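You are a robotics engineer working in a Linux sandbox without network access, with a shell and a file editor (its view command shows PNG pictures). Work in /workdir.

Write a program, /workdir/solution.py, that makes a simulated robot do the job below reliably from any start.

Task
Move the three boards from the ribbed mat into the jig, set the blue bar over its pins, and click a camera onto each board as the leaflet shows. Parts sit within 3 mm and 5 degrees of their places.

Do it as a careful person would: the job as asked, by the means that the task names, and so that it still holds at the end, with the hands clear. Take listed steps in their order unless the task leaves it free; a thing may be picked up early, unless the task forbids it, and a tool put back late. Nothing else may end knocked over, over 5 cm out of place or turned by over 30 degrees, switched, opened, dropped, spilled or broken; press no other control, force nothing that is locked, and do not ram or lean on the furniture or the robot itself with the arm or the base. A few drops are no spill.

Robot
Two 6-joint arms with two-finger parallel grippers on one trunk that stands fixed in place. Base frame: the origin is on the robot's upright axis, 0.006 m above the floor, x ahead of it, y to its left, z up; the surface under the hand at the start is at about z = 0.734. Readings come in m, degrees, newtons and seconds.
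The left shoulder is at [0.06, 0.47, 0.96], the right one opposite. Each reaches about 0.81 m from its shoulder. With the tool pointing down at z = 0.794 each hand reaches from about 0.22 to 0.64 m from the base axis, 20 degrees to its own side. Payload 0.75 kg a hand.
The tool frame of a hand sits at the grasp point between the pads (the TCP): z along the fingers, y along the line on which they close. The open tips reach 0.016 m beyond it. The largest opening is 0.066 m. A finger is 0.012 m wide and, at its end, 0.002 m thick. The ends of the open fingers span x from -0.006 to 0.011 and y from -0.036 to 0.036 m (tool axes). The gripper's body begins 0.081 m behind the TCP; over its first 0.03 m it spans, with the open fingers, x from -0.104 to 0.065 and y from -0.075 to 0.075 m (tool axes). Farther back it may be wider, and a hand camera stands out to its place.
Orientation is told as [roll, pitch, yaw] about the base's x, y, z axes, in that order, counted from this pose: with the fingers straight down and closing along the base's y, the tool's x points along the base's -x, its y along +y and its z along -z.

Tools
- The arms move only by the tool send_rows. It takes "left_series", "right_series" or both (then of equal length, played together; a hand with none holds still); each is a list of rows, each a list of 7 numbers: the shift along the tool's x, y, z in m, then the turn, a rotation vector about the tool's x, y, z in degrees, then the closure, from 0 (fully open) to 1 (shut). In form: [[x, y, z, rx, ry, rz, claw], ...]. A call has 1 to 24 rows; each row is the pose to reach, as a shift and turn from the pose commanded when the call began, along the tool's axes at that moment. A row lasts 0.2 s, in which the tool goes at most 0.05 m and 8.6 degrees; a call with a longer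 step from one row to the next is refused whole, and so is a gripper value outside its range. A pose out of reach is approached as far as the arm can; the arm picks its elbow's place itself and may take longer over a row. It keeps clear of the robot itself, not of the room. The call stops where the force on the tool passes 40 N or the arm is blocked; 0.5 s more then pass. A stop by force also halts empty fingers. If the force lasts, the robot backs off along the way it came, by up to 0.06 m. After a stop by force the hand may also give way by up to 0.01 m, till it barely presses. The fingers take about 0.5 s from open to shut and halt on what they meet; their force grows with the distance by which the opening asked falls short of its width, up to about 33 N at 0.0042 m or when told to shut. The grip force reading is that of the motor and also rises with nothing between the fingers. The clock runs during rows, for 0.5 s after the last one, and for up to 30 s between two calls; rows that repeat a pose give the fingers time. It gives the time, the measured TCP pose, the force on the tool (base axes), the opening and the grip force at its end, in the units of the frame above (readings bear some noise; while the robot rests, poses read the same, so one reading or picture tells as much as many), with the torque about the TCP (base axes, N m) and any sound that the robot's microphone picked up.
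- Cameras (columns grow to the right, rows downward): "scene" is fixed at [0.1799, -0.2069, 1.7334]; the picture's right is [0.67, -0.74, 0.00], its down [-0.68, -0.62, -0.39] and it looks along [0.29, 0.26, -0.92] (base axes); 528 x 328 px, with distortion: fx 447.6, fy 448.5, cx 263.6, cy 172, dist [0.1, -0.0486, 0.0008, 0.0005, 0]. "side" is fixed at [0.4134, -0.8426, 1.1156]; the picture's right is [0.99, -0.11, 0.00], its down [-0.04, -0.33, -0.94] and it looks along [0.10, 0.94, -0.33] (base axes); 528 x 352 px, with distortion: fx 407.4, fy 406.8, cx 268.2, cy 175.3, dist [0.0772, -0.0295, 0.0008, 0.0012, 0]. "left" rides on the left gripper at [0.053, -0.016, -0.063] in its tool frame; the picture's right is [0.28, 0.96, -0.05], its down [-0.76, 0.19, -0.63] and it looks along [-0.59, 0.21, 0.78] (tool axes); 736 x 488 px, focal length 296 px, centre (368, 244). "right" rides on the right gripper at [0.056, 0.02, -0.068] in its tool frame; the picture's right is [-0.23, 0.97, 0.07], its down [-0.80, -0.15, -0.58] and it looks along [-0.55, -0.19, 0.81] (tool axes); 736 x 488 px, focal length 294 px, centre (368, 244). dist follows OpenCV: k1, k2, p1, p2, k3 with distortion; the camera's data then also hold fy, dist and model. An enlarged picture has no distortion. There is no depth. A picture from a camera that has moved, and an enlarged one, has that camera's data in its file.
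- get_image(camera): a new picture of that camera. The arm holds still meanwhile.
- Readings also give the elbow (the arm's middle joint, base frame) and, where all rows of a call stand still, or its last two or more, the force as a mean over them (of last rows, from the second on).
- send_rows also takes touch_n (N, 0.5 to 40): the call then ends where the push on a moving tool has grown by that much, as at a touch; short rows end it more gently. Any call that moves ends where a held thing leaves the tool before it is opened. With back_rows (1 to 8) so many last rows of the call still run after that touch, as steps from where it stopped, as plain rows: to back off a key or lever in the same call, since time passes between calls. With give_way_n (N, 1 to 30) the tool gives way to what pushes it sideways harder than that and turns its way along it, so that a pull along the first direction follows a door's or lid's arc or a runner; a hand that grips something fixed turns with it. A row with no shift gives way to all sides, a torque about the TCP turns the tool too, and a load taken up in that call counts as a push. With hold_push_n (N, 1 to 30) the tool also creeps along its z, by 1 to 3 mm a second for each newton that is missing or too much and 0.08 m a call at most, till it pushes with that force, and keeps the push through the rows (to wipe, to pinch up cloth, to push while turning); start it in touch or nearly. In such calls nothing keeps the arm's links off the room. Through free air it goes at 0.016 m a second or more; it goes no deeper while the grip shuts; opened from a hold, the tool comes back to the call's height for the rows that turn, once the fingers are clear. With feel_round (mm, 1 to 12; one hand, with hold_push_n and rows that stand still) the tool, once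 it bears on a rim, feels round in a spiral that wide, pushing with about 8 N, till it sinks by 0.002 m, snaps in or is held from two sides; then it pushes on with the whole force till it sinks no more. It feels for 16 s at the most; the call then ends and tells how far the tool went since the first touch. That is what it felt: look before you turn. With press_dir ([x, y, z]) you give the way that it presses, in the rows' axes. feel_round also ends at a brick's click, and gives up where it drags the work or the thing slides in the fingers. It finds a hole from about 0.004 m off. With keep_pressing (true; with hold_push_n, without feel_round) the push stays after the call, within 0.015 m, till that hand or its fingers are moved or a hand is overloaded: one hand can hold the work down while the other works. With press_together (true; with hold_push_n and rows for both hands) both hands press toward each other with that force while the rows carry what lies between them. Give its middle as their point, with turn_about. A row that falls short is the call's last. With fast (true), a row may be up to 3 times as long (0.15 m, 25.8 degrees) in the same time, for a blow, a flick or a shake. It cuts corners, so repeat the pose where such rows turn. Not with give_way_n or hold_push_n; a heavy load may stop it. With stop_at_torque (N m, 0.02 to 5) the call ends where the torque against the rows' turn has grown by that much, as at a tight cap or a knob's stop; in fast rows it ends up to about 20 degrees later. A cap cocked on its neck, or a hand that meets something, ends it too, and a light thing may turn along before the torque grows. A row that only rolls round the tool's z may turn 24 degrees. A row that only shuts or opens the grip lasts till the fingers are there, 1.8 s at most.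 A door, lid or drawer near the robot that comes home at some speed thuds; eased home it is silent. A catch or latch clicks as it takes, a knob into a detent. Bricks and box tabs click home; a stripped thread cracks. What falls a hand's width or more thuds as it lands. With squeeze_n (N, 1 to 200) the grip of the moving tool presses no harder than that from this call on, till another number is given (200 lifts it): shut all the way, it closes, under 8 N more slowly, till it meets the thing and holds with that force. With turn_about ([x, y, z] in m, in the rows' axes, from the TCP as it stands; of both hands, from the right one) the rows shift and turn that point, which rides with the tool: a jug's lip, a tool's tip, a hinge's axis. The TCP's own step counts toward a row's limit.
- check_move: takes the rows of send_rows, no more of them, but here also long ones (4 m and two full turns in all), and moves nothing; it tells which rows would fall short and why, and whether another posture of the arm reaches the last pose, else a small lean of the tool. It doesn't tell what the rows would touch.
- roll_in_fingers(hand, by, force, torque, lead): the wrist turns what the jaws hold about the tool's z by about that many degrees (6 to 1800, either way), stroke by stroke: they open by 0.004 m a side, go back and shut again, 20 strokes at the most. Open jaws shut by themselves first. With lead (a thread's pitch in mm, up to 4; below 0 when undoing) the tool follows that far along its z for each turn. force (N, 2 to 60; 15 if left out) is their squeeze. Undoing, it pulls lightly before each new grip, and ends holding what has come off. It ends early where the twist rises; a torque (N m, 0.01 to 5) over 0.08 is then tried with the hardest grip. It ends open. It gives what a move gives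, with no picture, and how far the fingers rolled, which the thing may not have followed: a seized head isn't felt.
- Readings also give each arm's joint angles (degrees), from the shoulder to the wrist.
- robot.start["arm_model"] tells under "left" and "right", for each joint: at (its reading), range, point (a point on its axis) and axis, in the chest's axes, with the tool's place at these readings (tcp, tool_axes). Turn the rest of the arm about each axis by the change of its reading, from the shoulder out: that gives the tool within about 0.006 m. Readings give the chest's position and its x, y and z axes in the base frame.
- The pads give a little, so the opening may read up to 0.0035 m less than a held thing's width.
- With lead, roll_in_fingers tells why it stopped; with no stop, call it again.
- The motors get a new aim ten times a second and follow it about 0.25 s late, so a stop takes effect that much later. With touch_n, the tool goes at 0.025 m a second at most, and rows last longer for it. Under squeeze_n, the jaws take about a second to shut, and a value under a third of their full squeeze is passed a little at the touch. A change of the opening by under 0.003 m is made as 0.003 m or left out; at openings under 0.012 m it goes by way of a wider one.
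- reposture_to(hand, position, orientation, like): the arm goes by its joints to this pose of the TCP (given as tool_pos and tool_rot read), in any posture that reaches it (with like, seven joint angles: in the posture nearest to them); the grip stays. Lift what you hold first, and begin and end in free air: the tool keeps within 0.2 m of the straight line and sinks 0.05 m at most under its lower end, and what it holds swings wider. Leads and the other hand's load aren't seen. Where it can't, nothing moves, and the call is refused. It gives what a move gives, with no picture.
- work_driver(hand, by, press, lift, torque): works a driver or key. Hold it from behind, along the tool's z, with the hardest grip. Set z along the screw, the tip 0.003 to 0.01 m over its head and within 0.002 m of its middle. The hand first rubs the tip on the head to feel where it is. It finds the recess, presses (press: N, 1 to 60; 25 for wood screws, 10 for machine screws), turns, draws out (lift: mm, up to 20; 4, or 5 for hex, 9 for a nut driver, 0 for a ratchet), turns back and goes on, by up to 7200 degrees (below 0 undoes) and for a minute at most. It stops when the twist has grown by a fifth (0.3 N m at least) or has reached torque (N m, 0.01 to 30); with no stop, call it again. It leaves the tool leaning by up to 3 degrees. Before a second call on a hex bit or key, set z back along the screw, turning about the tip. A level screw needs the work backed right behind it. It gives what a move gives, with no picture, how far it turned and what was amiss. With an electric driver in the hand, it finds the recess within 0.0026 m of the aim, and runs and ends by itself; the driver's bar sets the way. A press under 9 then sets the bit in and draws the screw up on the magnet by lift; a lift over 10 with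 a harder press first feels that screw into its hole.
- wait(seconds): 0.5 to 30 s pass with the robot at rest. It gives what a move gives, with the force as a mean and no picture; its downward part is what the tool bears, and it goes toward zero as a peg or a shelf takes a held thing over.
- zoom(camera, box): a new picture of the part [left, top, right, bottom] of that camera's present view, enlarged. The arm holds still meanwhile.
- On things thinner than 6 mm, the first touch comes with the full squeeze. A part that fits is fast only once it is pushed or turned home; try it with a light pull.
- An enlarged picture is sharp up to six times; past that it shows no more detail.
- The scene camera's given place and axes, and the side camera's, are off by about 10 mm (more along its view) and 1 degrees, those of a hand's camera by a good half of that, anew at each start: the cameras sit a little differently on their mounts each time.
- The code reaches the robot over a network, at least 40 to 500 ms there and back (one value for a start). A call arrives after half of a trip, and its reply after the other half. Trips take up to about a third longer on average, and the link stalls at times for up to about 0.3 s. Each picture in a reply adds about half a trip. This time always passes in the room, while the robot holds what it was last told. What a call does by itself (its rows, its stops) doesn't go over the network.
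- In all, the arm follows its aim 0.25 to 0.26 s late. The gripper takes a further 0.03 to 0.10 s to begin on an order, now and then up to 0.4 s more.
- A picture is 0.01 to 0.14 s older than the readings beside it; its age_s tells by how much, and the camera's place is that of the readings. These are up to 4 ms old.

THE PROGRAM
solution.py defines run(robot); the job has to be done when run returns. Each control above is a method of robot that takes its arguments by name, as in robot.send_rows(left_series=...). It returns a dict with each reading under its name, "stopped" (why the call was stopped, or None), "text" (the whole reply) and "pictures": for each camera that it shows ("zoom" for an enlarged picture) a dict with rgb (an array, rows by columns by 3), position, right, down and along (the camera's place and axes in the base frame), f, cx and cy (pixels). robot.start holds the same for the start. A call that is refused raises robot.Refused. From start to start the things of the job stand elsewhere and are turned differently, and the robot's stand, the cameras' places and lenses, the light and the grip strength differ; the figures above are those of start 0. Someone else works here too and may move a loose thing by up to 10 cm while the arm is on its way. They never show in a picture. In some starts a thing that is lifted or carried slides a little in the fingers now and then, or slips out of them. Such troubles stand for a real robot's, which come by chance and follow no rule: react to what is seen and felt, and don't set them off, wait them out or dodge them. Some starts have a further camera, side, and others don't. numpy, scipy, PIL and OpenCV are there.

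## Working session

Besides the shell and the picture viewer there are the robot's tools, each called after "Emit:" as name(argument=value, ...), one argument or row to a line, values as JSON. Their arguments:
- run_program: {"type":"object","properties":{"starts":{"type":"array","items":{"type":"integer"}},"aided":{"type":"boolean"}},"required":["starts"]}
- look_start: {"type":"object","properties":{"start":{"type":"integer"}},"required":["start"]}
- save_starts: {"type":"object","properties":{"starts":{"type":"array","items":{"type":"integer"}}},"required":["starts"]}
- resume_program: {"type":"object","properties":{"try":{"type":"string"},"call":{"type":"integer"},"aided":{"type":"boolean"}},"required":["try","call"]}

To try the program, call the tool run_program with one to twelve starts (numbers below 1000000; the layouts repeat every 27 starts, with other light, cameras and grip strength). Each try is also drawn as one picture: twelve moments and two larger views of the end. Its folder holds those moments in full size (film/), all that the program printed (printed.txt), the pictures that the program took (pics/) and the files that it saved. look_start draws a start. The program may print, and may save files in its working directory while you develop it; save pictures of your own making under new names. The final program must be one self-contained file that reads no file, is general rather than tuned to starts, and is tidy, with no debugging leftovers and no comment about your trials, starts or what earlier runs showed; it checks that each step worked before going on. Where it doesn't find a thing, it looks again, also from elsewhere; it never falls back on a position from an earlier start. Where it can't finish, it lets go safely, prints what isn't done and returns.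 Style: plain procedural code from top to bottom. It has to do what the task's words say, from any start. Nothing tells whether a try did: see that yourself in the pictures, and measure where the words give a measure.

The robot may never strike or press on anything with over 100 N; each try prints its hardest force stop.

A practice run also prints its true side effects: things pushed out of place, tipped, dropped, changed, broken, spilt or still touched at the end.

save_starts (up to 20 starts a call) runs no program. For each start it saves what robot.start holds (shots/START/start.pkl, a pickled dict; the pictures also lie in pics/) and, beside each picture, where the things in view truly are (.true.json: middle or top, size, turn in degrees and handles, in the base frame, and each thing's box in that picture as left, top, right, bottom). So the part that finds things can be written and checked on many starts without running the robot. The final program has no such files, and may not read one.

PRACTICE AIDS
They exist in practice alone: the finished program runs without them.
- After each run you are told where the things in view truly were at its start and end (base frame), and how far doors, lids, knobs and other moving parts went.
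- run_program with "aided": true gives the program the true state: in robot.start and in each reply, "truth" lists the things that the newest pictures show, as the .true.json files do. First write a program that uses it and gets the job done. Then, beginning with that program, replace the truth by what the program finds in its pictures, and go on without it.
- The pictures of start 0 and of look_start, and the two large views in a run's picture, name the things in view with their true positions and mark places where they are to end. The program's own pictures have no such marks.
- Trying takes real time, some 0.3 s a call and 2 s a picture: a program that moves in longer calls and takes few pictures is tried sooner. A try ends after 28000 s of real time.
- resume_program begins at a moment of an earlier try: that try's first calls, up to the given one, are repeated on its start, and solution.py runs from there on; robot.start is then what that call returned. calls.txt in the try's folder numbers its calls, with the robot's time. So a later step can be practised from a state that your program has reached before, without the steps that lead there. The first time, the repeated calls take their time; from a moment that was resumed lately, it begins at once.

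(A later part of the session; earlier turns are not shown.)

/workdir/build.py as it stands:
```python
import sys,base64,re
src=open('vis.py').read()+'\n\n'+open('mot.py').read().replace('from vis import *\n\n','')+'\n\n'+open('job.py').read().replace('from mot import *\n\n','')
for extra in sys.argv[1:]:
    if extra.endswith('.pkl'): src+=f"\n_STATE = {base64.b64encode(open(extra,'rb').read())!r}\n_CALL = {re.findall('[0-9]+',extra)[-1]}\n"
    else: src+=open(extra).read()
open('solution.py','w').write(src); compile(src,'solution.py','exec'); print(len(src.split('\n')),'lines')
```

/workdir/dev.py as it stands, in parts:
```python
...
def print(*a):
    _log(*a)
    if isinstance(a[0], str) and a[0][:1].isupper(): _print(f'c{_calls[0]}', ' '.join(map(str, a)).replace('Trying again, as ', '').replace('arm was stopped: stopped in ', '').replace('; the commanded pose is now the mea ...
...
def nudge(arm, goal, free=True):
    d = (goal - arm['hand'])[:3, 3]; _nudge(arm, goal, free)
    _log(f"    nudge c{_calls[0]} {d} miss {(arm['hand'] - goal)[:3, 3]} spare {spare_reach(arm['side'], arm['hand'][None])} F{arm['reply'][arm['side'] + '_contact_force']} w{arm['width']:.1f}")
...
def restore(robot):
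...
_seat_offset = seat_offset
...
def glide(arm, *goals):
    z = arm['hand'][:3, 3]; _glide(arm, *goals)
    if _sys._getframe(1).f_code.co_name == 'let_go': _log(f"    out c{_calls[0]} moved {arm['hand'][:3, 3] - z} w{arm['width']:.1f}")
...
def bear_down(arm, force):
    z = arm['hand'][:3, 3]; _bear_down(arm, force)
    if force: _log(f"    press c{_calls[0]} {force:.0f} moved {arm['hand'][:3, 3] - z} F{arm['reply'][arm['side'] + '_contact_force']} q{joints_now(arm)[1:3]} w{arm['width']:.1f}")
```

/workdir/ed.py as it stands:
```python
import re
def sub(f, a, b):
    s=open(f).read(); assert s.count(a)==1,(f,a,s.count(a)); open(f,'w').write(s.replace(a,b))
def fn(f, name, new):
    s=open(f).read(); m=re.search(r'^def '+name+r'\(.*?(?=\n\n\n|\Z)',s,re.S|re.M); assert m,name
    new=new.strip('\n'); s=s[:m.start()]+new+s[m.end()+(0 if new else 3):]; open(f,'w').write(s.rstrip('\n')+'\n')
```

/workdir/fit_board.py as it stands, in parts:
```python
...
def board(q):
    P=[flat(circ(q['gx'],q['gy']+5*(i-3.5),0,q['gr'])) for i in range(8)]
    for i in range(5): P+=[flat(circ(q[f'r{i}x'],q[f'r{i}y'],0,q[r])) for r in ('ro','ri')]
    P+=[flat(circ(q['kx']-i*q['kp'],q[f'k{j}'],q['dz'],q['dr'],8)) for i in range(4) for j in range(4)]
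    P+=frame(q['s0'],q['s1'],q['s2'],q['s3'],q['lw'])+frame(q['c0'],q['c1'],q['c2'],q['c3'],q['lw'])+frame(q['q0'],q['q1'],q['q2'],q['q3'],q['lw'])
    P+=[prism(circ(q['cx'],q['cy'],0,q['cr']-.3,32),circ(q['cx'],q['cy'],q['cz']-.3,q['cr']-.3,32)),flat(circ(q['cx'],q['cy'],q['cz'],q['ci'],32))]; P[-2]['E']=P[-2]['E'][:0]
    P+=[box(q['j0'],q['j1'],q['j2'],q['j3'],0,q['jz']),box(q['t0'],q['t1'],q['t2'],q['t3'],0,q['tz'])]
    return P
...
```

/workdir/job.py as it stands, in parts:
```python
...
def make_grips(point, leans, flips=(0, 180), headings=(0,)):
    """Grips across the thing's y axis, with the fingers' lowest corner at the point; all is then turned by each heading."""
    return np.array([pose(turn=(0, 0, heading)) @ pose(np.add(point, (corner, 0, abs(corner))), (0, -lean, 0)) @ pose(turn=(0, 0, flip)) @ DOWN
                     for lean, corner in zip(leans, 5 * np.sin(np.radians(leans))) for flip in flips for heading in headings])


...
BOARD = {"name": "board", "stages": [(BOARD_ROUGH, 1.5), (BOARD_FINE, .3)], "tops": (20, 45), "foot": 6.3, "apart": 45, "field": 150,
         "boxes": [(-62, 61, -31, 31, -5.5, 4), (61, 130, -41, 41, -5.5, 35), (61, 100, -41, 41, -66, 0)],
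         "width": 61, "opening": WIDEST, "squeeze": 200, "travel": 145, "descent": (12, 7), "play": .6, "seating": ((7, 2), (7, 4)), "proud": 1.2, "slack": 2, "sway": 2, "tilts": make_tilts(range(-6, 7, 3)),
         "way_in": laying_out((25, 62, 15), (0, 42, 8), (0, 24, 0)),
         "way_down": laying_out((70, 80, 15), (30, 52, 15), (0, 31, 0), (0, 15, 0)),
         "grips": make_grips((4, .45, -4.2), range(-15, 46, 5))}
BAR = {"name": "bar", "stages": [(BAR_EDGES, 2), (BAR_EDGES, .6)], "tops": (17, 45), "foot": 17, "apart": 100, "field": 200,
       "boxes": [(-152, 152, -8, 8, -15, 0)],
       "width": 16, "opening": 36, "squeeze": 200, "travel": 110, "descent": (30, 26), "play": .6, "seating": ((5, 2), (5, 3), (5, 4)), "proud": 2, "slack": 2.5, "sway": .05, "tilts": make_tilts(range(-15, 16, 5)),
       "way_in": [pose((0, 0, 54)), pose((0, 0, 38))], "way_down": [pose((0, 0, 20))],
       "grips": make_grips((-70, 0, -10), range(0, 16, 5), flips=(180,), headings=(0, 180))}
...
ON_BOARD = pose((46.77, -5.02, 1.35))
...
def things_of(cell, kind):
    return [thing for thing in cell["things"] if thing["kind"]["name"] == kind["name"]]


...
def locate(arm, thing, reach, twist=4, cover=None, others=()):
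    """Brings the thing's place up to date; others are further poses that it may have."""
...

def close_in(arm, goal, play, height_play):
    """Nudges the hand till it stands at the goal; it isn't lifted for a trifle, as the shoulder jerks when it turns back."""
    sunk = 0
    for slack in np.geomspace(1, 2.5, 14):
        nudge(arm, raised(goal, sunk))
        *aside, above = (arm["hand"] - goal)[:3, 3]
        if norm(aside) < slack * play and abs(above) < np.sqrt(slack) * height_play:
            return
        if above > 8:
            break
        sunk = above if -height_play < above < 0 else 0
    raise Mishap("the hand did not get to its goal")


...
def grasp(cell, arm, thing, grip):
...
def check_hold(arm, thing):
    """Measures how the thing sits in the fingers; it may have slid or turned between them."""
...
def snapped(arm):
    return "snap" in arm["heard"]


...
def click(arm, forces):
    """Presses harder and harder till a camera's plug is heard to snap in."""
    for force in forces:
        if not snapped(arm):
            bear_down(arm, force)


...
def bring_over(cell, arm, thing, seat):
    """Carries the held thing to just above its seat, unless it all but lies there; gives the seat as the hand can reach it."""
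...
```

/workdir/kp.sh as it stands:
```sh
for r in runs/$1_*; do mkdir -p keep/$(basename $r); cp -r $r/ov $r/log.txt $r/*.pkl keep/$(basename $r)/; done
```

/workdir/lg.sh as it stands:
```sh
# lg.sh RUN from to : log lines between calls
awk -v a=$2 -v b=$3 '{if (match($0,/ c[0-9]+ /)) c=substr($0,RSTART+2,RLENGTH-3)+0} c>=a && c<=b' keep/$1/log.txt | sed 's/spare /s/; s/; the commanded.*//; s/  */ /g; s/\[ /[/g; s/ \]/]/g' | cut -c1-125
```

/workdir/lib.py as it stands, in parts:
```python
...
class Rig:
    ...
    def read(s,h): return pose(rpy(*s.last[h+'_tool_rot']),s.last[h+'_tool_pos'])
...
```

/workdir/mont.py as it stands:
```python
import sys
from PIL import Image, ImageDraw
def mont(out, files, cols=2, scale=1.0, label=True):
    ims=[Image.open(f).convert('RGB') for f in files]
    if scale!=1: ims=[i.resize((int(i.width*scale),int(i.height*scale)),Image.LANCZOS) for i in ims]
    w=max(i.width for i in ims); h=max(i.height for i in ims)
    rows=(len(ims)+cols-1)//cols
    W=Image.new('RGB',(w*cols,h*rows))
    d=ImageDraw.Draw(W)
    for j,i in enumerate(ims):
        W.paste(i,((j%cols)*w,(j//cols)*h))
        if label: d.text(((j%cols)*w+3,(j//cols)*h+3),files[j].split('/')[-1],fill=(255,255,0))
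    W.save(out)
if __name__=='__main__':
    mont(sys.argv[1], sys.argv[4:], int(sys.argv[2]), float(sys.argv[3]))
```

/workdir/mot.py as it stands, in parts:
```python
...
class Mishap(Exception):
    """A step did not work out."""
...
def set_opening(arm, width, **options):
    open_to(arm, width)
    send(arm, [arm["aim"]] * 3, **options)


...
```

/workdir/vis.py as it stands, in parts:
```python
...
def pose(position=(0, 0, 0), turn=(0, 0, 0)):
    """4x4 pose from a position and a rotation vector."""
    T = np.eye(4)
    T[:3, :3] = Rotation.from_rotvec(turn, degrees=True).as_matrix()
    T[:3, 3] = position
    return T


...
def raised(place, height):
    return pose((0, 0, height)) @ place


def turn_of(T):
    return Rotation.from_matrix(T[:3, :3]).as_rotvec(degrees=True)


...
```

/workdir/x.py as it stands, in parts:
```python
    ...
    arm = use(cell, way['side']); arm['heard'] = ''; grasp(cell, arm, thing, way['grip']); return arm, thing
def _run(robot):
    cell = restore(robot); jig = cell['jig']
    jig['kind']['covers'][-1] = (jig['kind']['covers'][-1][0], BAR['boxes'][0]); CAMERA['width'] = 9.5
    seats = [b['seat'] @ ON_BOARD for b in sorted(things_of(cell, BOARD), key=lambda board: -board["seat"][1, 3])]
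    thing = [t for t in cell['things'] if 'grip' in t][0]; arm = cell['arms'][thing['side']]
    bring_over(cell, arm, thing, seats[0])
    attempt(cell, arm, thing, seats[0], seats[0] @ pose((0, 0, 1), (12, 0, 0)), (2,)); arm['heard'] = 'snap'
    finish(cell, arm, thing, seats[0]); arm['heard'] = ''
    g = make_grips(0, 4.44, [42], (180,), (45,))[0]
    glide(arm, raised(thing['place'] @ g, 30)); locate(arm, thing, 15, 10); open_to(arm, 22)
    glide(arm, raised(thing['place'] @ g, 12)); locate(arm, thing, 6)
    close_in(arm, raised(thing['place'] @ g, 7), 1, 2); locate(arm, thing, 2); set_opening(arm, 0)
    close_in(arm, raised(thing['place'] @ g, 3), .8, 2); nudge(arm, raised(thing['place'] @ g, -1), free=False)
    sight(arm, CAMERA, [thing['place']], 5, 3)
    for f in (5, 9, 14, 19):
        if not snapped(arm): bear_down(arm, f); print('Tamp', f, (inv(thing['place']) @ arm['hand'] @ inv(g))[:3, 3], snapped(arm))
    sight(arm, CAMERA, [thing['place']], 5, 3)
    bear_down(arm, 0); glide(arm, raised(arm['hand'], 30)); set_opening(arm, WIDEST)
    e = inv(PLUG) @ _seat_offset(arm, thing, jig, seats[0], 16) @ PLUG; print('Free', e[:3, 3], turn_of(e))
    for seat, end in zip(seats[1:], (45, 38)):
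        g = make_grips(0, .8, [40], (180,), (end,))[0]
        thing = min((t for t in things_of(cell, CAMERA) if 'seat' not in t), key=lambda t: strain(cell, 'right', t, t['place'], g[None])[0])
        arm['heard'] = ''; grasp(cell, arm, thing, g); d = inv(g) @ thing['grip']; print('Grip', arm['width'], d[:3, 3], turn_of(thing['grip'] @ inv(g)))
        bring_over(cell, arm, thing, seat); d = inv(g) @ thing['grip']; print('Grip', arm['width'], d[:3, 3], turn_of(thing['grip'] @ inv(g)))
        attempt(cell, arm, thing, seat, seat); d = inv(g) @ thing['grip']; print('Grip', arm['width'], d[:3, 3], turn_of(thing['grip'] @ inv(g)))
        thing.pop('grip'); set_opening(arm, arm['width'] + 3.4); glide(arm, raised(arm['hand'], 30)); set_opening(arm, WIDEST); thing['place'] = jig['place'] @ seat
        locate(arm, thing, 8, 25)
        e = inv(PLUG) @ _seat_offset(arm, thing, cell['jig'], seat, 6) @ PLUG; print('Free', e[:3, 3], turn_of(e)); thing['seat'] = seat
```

```bash
cd /workdir && python - <<'E'
s=open('x.py').read()
s=s[:s.index('def _run')]+'''def show(tag, cell, arm, thing, seat, roll):
    base = cell['jig']['place'] @ seat @ pose((0, 0, 1.5))
    thing['place'] = base; locate(arm, thing, 4, 8, others=[base @ pose(turn=(roll, 0, 0))]); locate(arm, cell['jig'], 3, 2, thing)
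    e = inv(cell['jig']['place'] @ seat) @ thing['place']; print(tag, e[:3, 3], turn_of(e), round(arm['width'], 1), snapped(arm))
def _run(robot):
    cell = restore(robot); jig = cell['jig']
    jig['kind']['covers'][-1] = (jig['kind']['covers'][-1][0], BAR['boxes'][0])
    seat = [b['seat'] @ ON_BOARD for b in sorted(things_of(cell, BOARD), key=lambda board: -board["seat"][1, 3])][0]
    thing = [t for t in cell['things'] if 'grip' in t][0]; arm = cell['arms'][thing['side']]
    bring_over(cell, arm, thing, seat); g = make_grips((0, 0, .8), [42], (180,))[0]
    for roll, squeeze in ((0, 32), (12, 32), (0, 32), (12, 5), (0, 32), (16, 32), (0, 32), (12, 32)):
        goal = jig['place'] @ seat @ pose((0, 0, 1.4), (roll, 0, 0))
        close_in(arm, raised(goal @ thing['grip'], 5), 2, 3); glide(arm, raised(goal @ thing['grip'], 9)); _seat_offset(arm, thing, jig, seat, 6)
        goal = jig['place'] @ seat @ pose((0, 0, 1.4), (roll, 0, 0))
        close_in(arm, raised(goal @ thing['grip'], 5), .7, 2); nudge(arm, raised(goal @ thing['grip'], -1.5), free=False); bear_down(arm, 2)
        if roll: show(f'Held {roll}', cell, arm, thing, seat, roll)
        set_opening(arm, arm['width'] + 3.4)
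        if roll: show('Open', cell, arm, thing, seat, roll)
        else:
            set_opening(arm, 14); glide(arm, raised(arm['hand'], 10)); glide(arm, raised(goal @ g, 10)); thing['place'] = goal; locate(arm, thing, 6, 10)
            close_in(arm, raised(thing['place'] @ g, 6), 1, 2); locate(arm, thing, 2); close_in(arm, thing['place'] @ g, 1.2, 1)
        set_opening(arm, 0, squeeze_n=squeeze)
        if roll:
            show(f'Shut {squeeze}', cell, arm, thing, seat, roll); set_opening(arm, arm['width'] + 3.4); show('Open', cell, arm, thing, seat, roll)
            set_opening(arm, 0, squeeze_n=32); show('Shut', cell, arm, thing, seat, roll)
        thing['grip'] = inv(thing['place']) @ arm['hand']; check_hold(arm, thing)
    click(arm, (8, 13, 18)); show('Click', cell, arm, thing, seat, roll)
'''
open('x.py','w').write(s)
from ed import *
J='job.py'
fn(J,'close_in','''def close_in(arm, goal, play, height_play):
    """Nudges the hand till it stands at the goal; it isn't lifted for a trifle, as the shoulder jerks when it turns back."""
    sunk = 0
    for tries in range(10):
        nudge(arm, raised(goal, sunk))
        *aside, above = (arm["hand"] - goal)[:3, 3]
        if norm(aside) < play * 1.1 ** tries and abs(above) < height_play + tries / 4:
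            return
        if above > 8:
            break
        sunk = above if -height_play < above < 0 else 0
    raise Mishap("the hand did not get to its goal")
''')
E
python build.py dev.py keep/035_start12/state299.pkl x.py; ls runs | head -30 | tr '\n' ' '
```

```text
1289 lines
003_start0 004_start0 005_start10 006_start10 007_start10 008_start10 010_start10 011_start10 012_start0 012_start13 012_start3 013_start0 013_start13 013_start3 014_start13 014_start3 015_start13 016_start0 017_start0 018_start0 019_start0 020_start0 021_start0 022_start0 023_start0 024_start0 025_start0 026_start0 026_start10 027_start14 
```

Emit:
resume_program(
  try="035_start12",
  call=299,
)

```text
start 12: the program ran to its end; ended at 707 s after 53 calls; force stops 0; side effects: cam module d is still touched; cam bar is still touched; picture: runs/040_start12/film.png
truly, at the start (base frame, m): terminal board middle [0.528, 0.283, 0.763], turned 75.0 degrees; terminal board middle [0.546, 0.175, 0.763], turned 81.0 degrees; terminal board middle [0.539, 0.096, 0.763], turned 82.0 degrees; hold-down bar middle [0.348, 0.104, 0.752], turned 75.0 degrees; scanner camera module middle [0.522, -0.377, 0.761], turned -121.0 degrees; scanner camera module middle [0.496, -0.42, 0.761], turned -110.0 degrees; scanner camera module middle [0.57, -0.408, 0.761], turned -134.0 degrees; scanner camera module middle [0.543, -0.446, 0.761], turned -118.0 degrees; third receipt printer middle [0.444, 0.11, 0.768], turned to -12.9 degrees (shut 0.0, open 40.0); second receipt printer middle [0.452, 0.191, 0.768], turned to -12.9 degrees (shut 0.0, open 40.0); module rest middle [0.534, -0.412, 0.751], turned -124.0 degrees; first receipt printer middle [0.435, 0.309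, 0.768], turned to -12.9 degrees (shut 0.0, open 40.0); ribbed foam mat middle [0.568, 0.179, 0.751], turned -84.0 degrees; camera leaflet middle [0.765, -0.224, 0.877], turned -98.0 degrees; carton of sim holders middle [0.728, -0.54, 0.881], turned -109.0 degrees
truly, at the end (base frame, m): terminal board middle [0.519, -0.062, 0.767], turned -98.0 degrees; terminal board middle [0.506, -0.153, 0.767], turned -98.0 degrees; terminal board middle [0.494, -0.244, 0.767], turned -98.0 degrees; hold-down bar middle [0.458, -0.147, 0.777], turned 82.0 degrees; scanner camera module middle [0.522, -0.377, 0.761], turned -121.0 degrees; scanner camera module middle [0.496, -0.42, 0.761], turned -110.0 degrees; scanner camera module middle [0.57, -0.408, 0.761], turned -134.0 degrees; scanner camera module middle [0.559, -0.073, 0.775], turned -95.0 degrees; first receipt printer middle [0.612, -0.077, 0.78], turned to -0.0 degrees (shut 0.0, open 40.0); second receipt printer middle [0.599, -0.168, 0.78], turned to -0.0 degrees (shut 0.0, open 40.0); third receipt printer middle [0.588, -0.257, 0.78], turned to -0.0 degrees (shut 0.0, open 40.0); camera leaflet middle [0.765, -0.224, 0.877], turned -98.0 degrees; ribbed foam mat middle [0.569, 0.178, 0.751], turned -84.0 degrees; module rest middle [0.534, -0.412, 0.751], turned -124.0 degrees; carton of card readers middle [0.824, 0.135, 0.826], turned -102.0 degrees; carton of shield cans middle [0.824, 0.139, 0.771], turned -97.0 degrees
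truly, parts that move: third receipt printer turns from 0 (shut) to 40 (open) degrees: -12.9 at the start, -12.9 to -0 on the way, -0 at the end; second receipt printer turns from 0 (shut) to 40 (open) degrees: -12.9 at the start, -12.9 to -0 on the way, -0 at the end; first receipt printer turns from 0 (shut) to 40 (open) degrees: -12.9 at the start, -12.9 to -0 on the way, -0 at the end
], 3, 2, thing)
                           ~~~~~~^^^^^^^^^^^^^^^^^^^^^^^^^^^^^^^^^^^^^^^^^^^^^^^^^^^^^^^^^^^
  File "solution.py", line 752, in locate
    raise Mishap(f"the {thing['kind']['name']} was not seen where it was expected")
<run_path>.Mishap: the camera was not seen where it was expected

real 93 cpu 6
```

```bash
cd /workdir && sh kp.sh 040; sh lg.sh 040_start12 326 360 | grep -v "^ *File\|\^\^" | cut -c1-110 | head -24; python mont.py v/a.png 3 0.6 $(ls -t keep/040_start12/ov/*.jpg | sort -V | tail -3)
```

```text
 #9 c326 camera <module> r6 q0.99 d[2.5 -4. -0.1] [0.2 -0.4 -16.2]
 nudge c328 [2. -7. -3.8] miss [-1.6 -1.7 -1.7] s[24.7] F[-4.0, -3.0, 1.2] w13.6
 nudge c329 [1.6 1.7 0.] miss [-0.9 -1. -1.8] s[24.] F[-2.1, -2.7, 0.9] w13.6
 nudge c331 [0.9 1. 3.4] miss [-0.3 -0.5 -2.] s[24.5] F[-0.5, 1.2, -1.6] w13.6
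 #10 c332 camera <module> r2 q0.97 d[0.6 0.3 0.1] [0.1 -0.1 -0.]
 nudge c334 [0.9 0.6 -3.9] miss [0.1 0.1 1.5] s[24.1] F[-2.0, -1.0, 2.6] w14.0
 nudge c335 [-0.1 -0.1 -1.5] miss [0.3 0.2 1.4] s[24.1] F[-0.4, -0.3, 1.7] w14.0
 nudge c336 [-0.3 -0.2 -1.4] miss [0.3 0.2 1.4] s[24.1] F[-2.2, -1.7, 3.5] w14.0
 #11 c338 camera check_hold r5 q0.69 d[0. 1.1 -0.] [0.7 7.7 -0.2]
 nudge c340 [-3.4 3.3 5.3] miss [0.4 -2.3 -0.7] s[26.1] F[0.4, 1.1, -2.6] w7.3
 nudge c342 [-0.4 2.3 0.] miss [-0. -0.6 -2.1] s[26.1] F[1.4, 0.9, 0.5] w7.3
 #12 c344 camera check_hold r5 q0.61 d[-0.5 -0.2 0.7] [0.2 5.7 1.1]
 #13 c345 jig <module> r6 q0.70 d[9.2 -1.9 1.6] [1. -1.2 0.]
 nudge c346 [8.8 -2. 1.2] miss [-1.4 -0.2 -1.] s[33.3] F[-1.8, -2.6, 3.3] w7.3
 nudge c347 [1.4 0.2 0.] miss [-0.2 1.3 0.7] s[33.4] F[0.0, 0.5, 1.2] w7.3
 nudge c348 [0.2 -1.3 0.] miss [-0.2 1.3 0.] s[33.2] F[1.0, 0.2, 1.8] w7.3
 nudge c349 [0.2 -1.3 0.] miss [-0.5 0.1 -0.6] s[33.9] F[0.1, 0.0, 4.3] w7.3
 nudge c350 [0.5 -0.1 -5.6] miss [2.5 0.7 7.] s[35.5] F[-0.6, -2.3, 8.0] w7.3
 press c351 2 moved [0. 0.2 -0.3] F[1.2, 1.4, 5.7] q[62.1 72.4] w7.3
 #14 c352 camera show r4 q0.39 d[3.2 3.6 1.8] [12.5 1.2 -2.3]
Traceback (most recent call last):
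```

View /workdir/v/a.png

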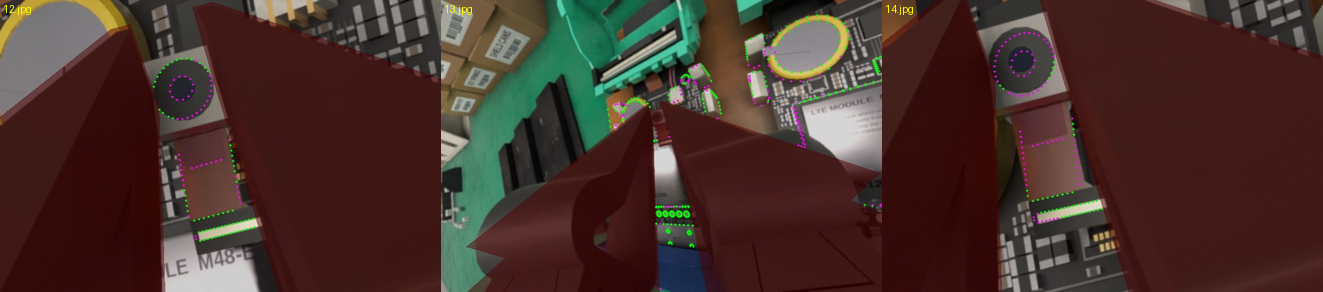

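```bash
cd /workdir && python - <<'E'
s=open('x.py').read()
s=s[:s.index('    for roll, squeeze in')]+'''    for roll, squeeze in ((12, 32), (12, 5), (14, 32), (12, 32)):
        way = seat @ pose((0, 0, 1.4), (roll, 0, 0))
        glide(arm, raised(arm['hand'], 10), raised(jig['place'] @ way @ thing['grip'], 20)); _seat_offset(arm, thing, jig, seat, 10)
        close_in(arm, raised(jig['place'] @ way @ thing['grip'], 7), .7, 2); _seat_offset(arm, thing, jig, seat, 3)
        nudge(arm, raised(jig['place'] @ way @ thing['grip'], -1.5), free=False); bear_down(arm, 2)
        show(f'Held {roll}', cell, arm, thing, seat, roll); bear_down(arm, 0)
        set_opening(arm, arm['width'] + 3.4); show('Open', cell, arm, thing, seat, roll)
        set_opening(arm, 0, squeeze_n=squeeze); show(f'Shut {squeeze}', cell, arm, thing, seat, roll)
        set_opening(arm, arm['width'] + 3.4); show('Open', cell, arm, thing, seat, roll)
        glide(arm, raised(arm['hand'], 30)); set_opening(arm, 30); locate(arm, jig, 8); locate(arm, thing, 8, 20)
        e = inv(jig['place'] @ seat) @ thing['place']; print('Up', e[:3, 3], turn_of(e))
        if snapped(arm): break
        grasp(cell, arm, thing, g)
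'''
open('x.py','w').write(s)
E
python build.py dev.py keep/035_start12/state299.pkl x.py
```

```text
1285 lines
```

Emit:
resume_program(
  try="035_start12",
  call=299,
)

```text
start 12: the program ran to its end; ended at 640 s after 29 calls; force stops 0; side effects: cam module d is still touched; picture: runs/041_start12/film.png
truly, at the start (base frame, m): terminal board middle [0.528, 0.283, 0.763], turned 75.0 degrees; terminal board middle [0.546, 0.175, 0.763], turned 81.0 degrees; terminal board middle [0.539, 0.096, 0.763], turned 82.0 degrees; hold-down bar middle [0.348, 0.104, 0.752], turned 75.0 degrees; scanner camera module middle [0.522, -0.377, 0.761], turned -121.0 degrees; scanner camera module middle [0.496, -0.42, 0.761], turned -110.0 degrees; scanner camera module middle [0.57, -0.408, 0.761], turned -134.0 degrees; scanner camera module middle [0.543, -0.446, 0.761], turned -118.0 degrees; third receipt printer middle [0.444, 0.11, 0.768], turned to -12.9 degrees (shut 0.0, open 40.0); second receipt printer middle [0.452, 0.191, 0.768], turned to -12.9 degrees (shut 0.0, open 40.0); module rest middle [0.534, -0.412, 0.751], turned -124.0 degrees; first receipt printer middle [0.435, 0.309, 0.768], turned to -12.9 degrees (shut 0.0, open 40.0); ribbed foam mat middle [0.568, 0.179, 0.751], turned -84.0 degrees; camera leaflet middle [0.765, -0.224, 0.877], turned -98.0 degrees; carton of sim holders middle [0.728, -0.54, 0.881], turned -109.0 degrees
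truly, at the end (base frame, m): terminal board middle [0.519, -0.061, 0.767], turned -98.0 degrees; terminal board middle [0.506, -0.153, 0.767], turned -98.0 degrees; terminal board middle [0.494, -0.244, 0.767], turned -98.0 degrees; hold-down bar middle [0.458, -0.147, 0.777], turned 82.0 degrees; scanner camera module middle [0.522, -0.377, 0.761], turned -121.0 degrees; scanner camera module middle [0.496, -0.42, 0.761], turned -110.0 degrees; scanner camera module middle [0.57, -0.408, 0.761], turned -134.0 degrees; first receipt printer middle [0.612, -0.076, 0.78], turned to -0.0 degrees (shut 0.0, open 40.0); second receipt printer middle [0.599, -0.168, 0.78], turned to -0.0 degrees (shut 0.0, open 40.0); third receipt printer middle [0.588, -0.257, 0.78], turned to -0.0 degrees (shut 0.0, open 40.0); camera leaflet middle [0.765, -0.224, 0.877], turned -98.0 degrees; ribbed foam mat middle [0.569, 0.178, 0.751], turned -84.0 degrees; module rest middle [0.534, -0.412, 0.751], turned -124.0 degrees; carton of card readers middle [0.824, 0.135, 0.826], turned -102.0 degrees; carton of shield cans middle [0.824, 0.139, 0.771], turned -97.0 degrees
truly, parts that move: third receipt printer turns from 0 (shut) to 40 (open) degrees: -12.9 at the start, -12.9 to -0 on the way, -0 at the end; second receipt printer turns from 0 (shut) to 40 (open) degrees: -12.9 at the start, -12.9 to -0 on the way, -0 at the end; first receipt printer turns from 0 (shut) to 40 (open) degrees: -12.9 at the start, -12.9 to -0 on the way, -0 at the end
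c322 Held 12 [-0.1  0.6  2. ] [12.7 -0.1  0.2] 7.3 False
c326 Open [-0.   1.1  1.1] [-0.2  0.1 12.1] 10.1 False
], 3, 2, thing)
                           ~~~~~~^^^^^^^^^^^^^^^^^^^^^^^^^^^^^^^^^^^^^^^^^^^^^^^^^^^^^^^^^^^
  File "solution.py", line 752, in locate
    raise Mishap(f"the {thing['kind']['name']} was not seen where it was expected")
<run_path>.Mishap: the camera was not seen where it was expected

real 44 cpu 6
```

```bash
cd /workdir && sh kp.sh 041; python mont.py v/a.png 3 0.6 $(ls keep/041_start12/ov/*.jpg | sort -V | tail -5 | sed -n '1p;3p;5p')
```

```text
(no output)
```

View /workdir/v/a.png

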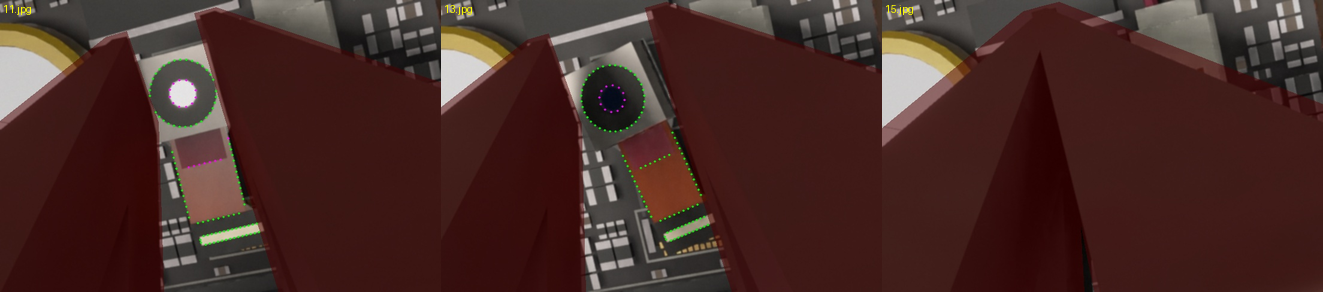

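```bash
cd /workdir && wc vis.py mot.py job.py dev.py
```

```text
  295  2096 15215 vis.py
  212  1290  9745 mot.py
  616  3776 29945 job.py
  111   833  7088 dev.py
 1234  7995 61993 total
```

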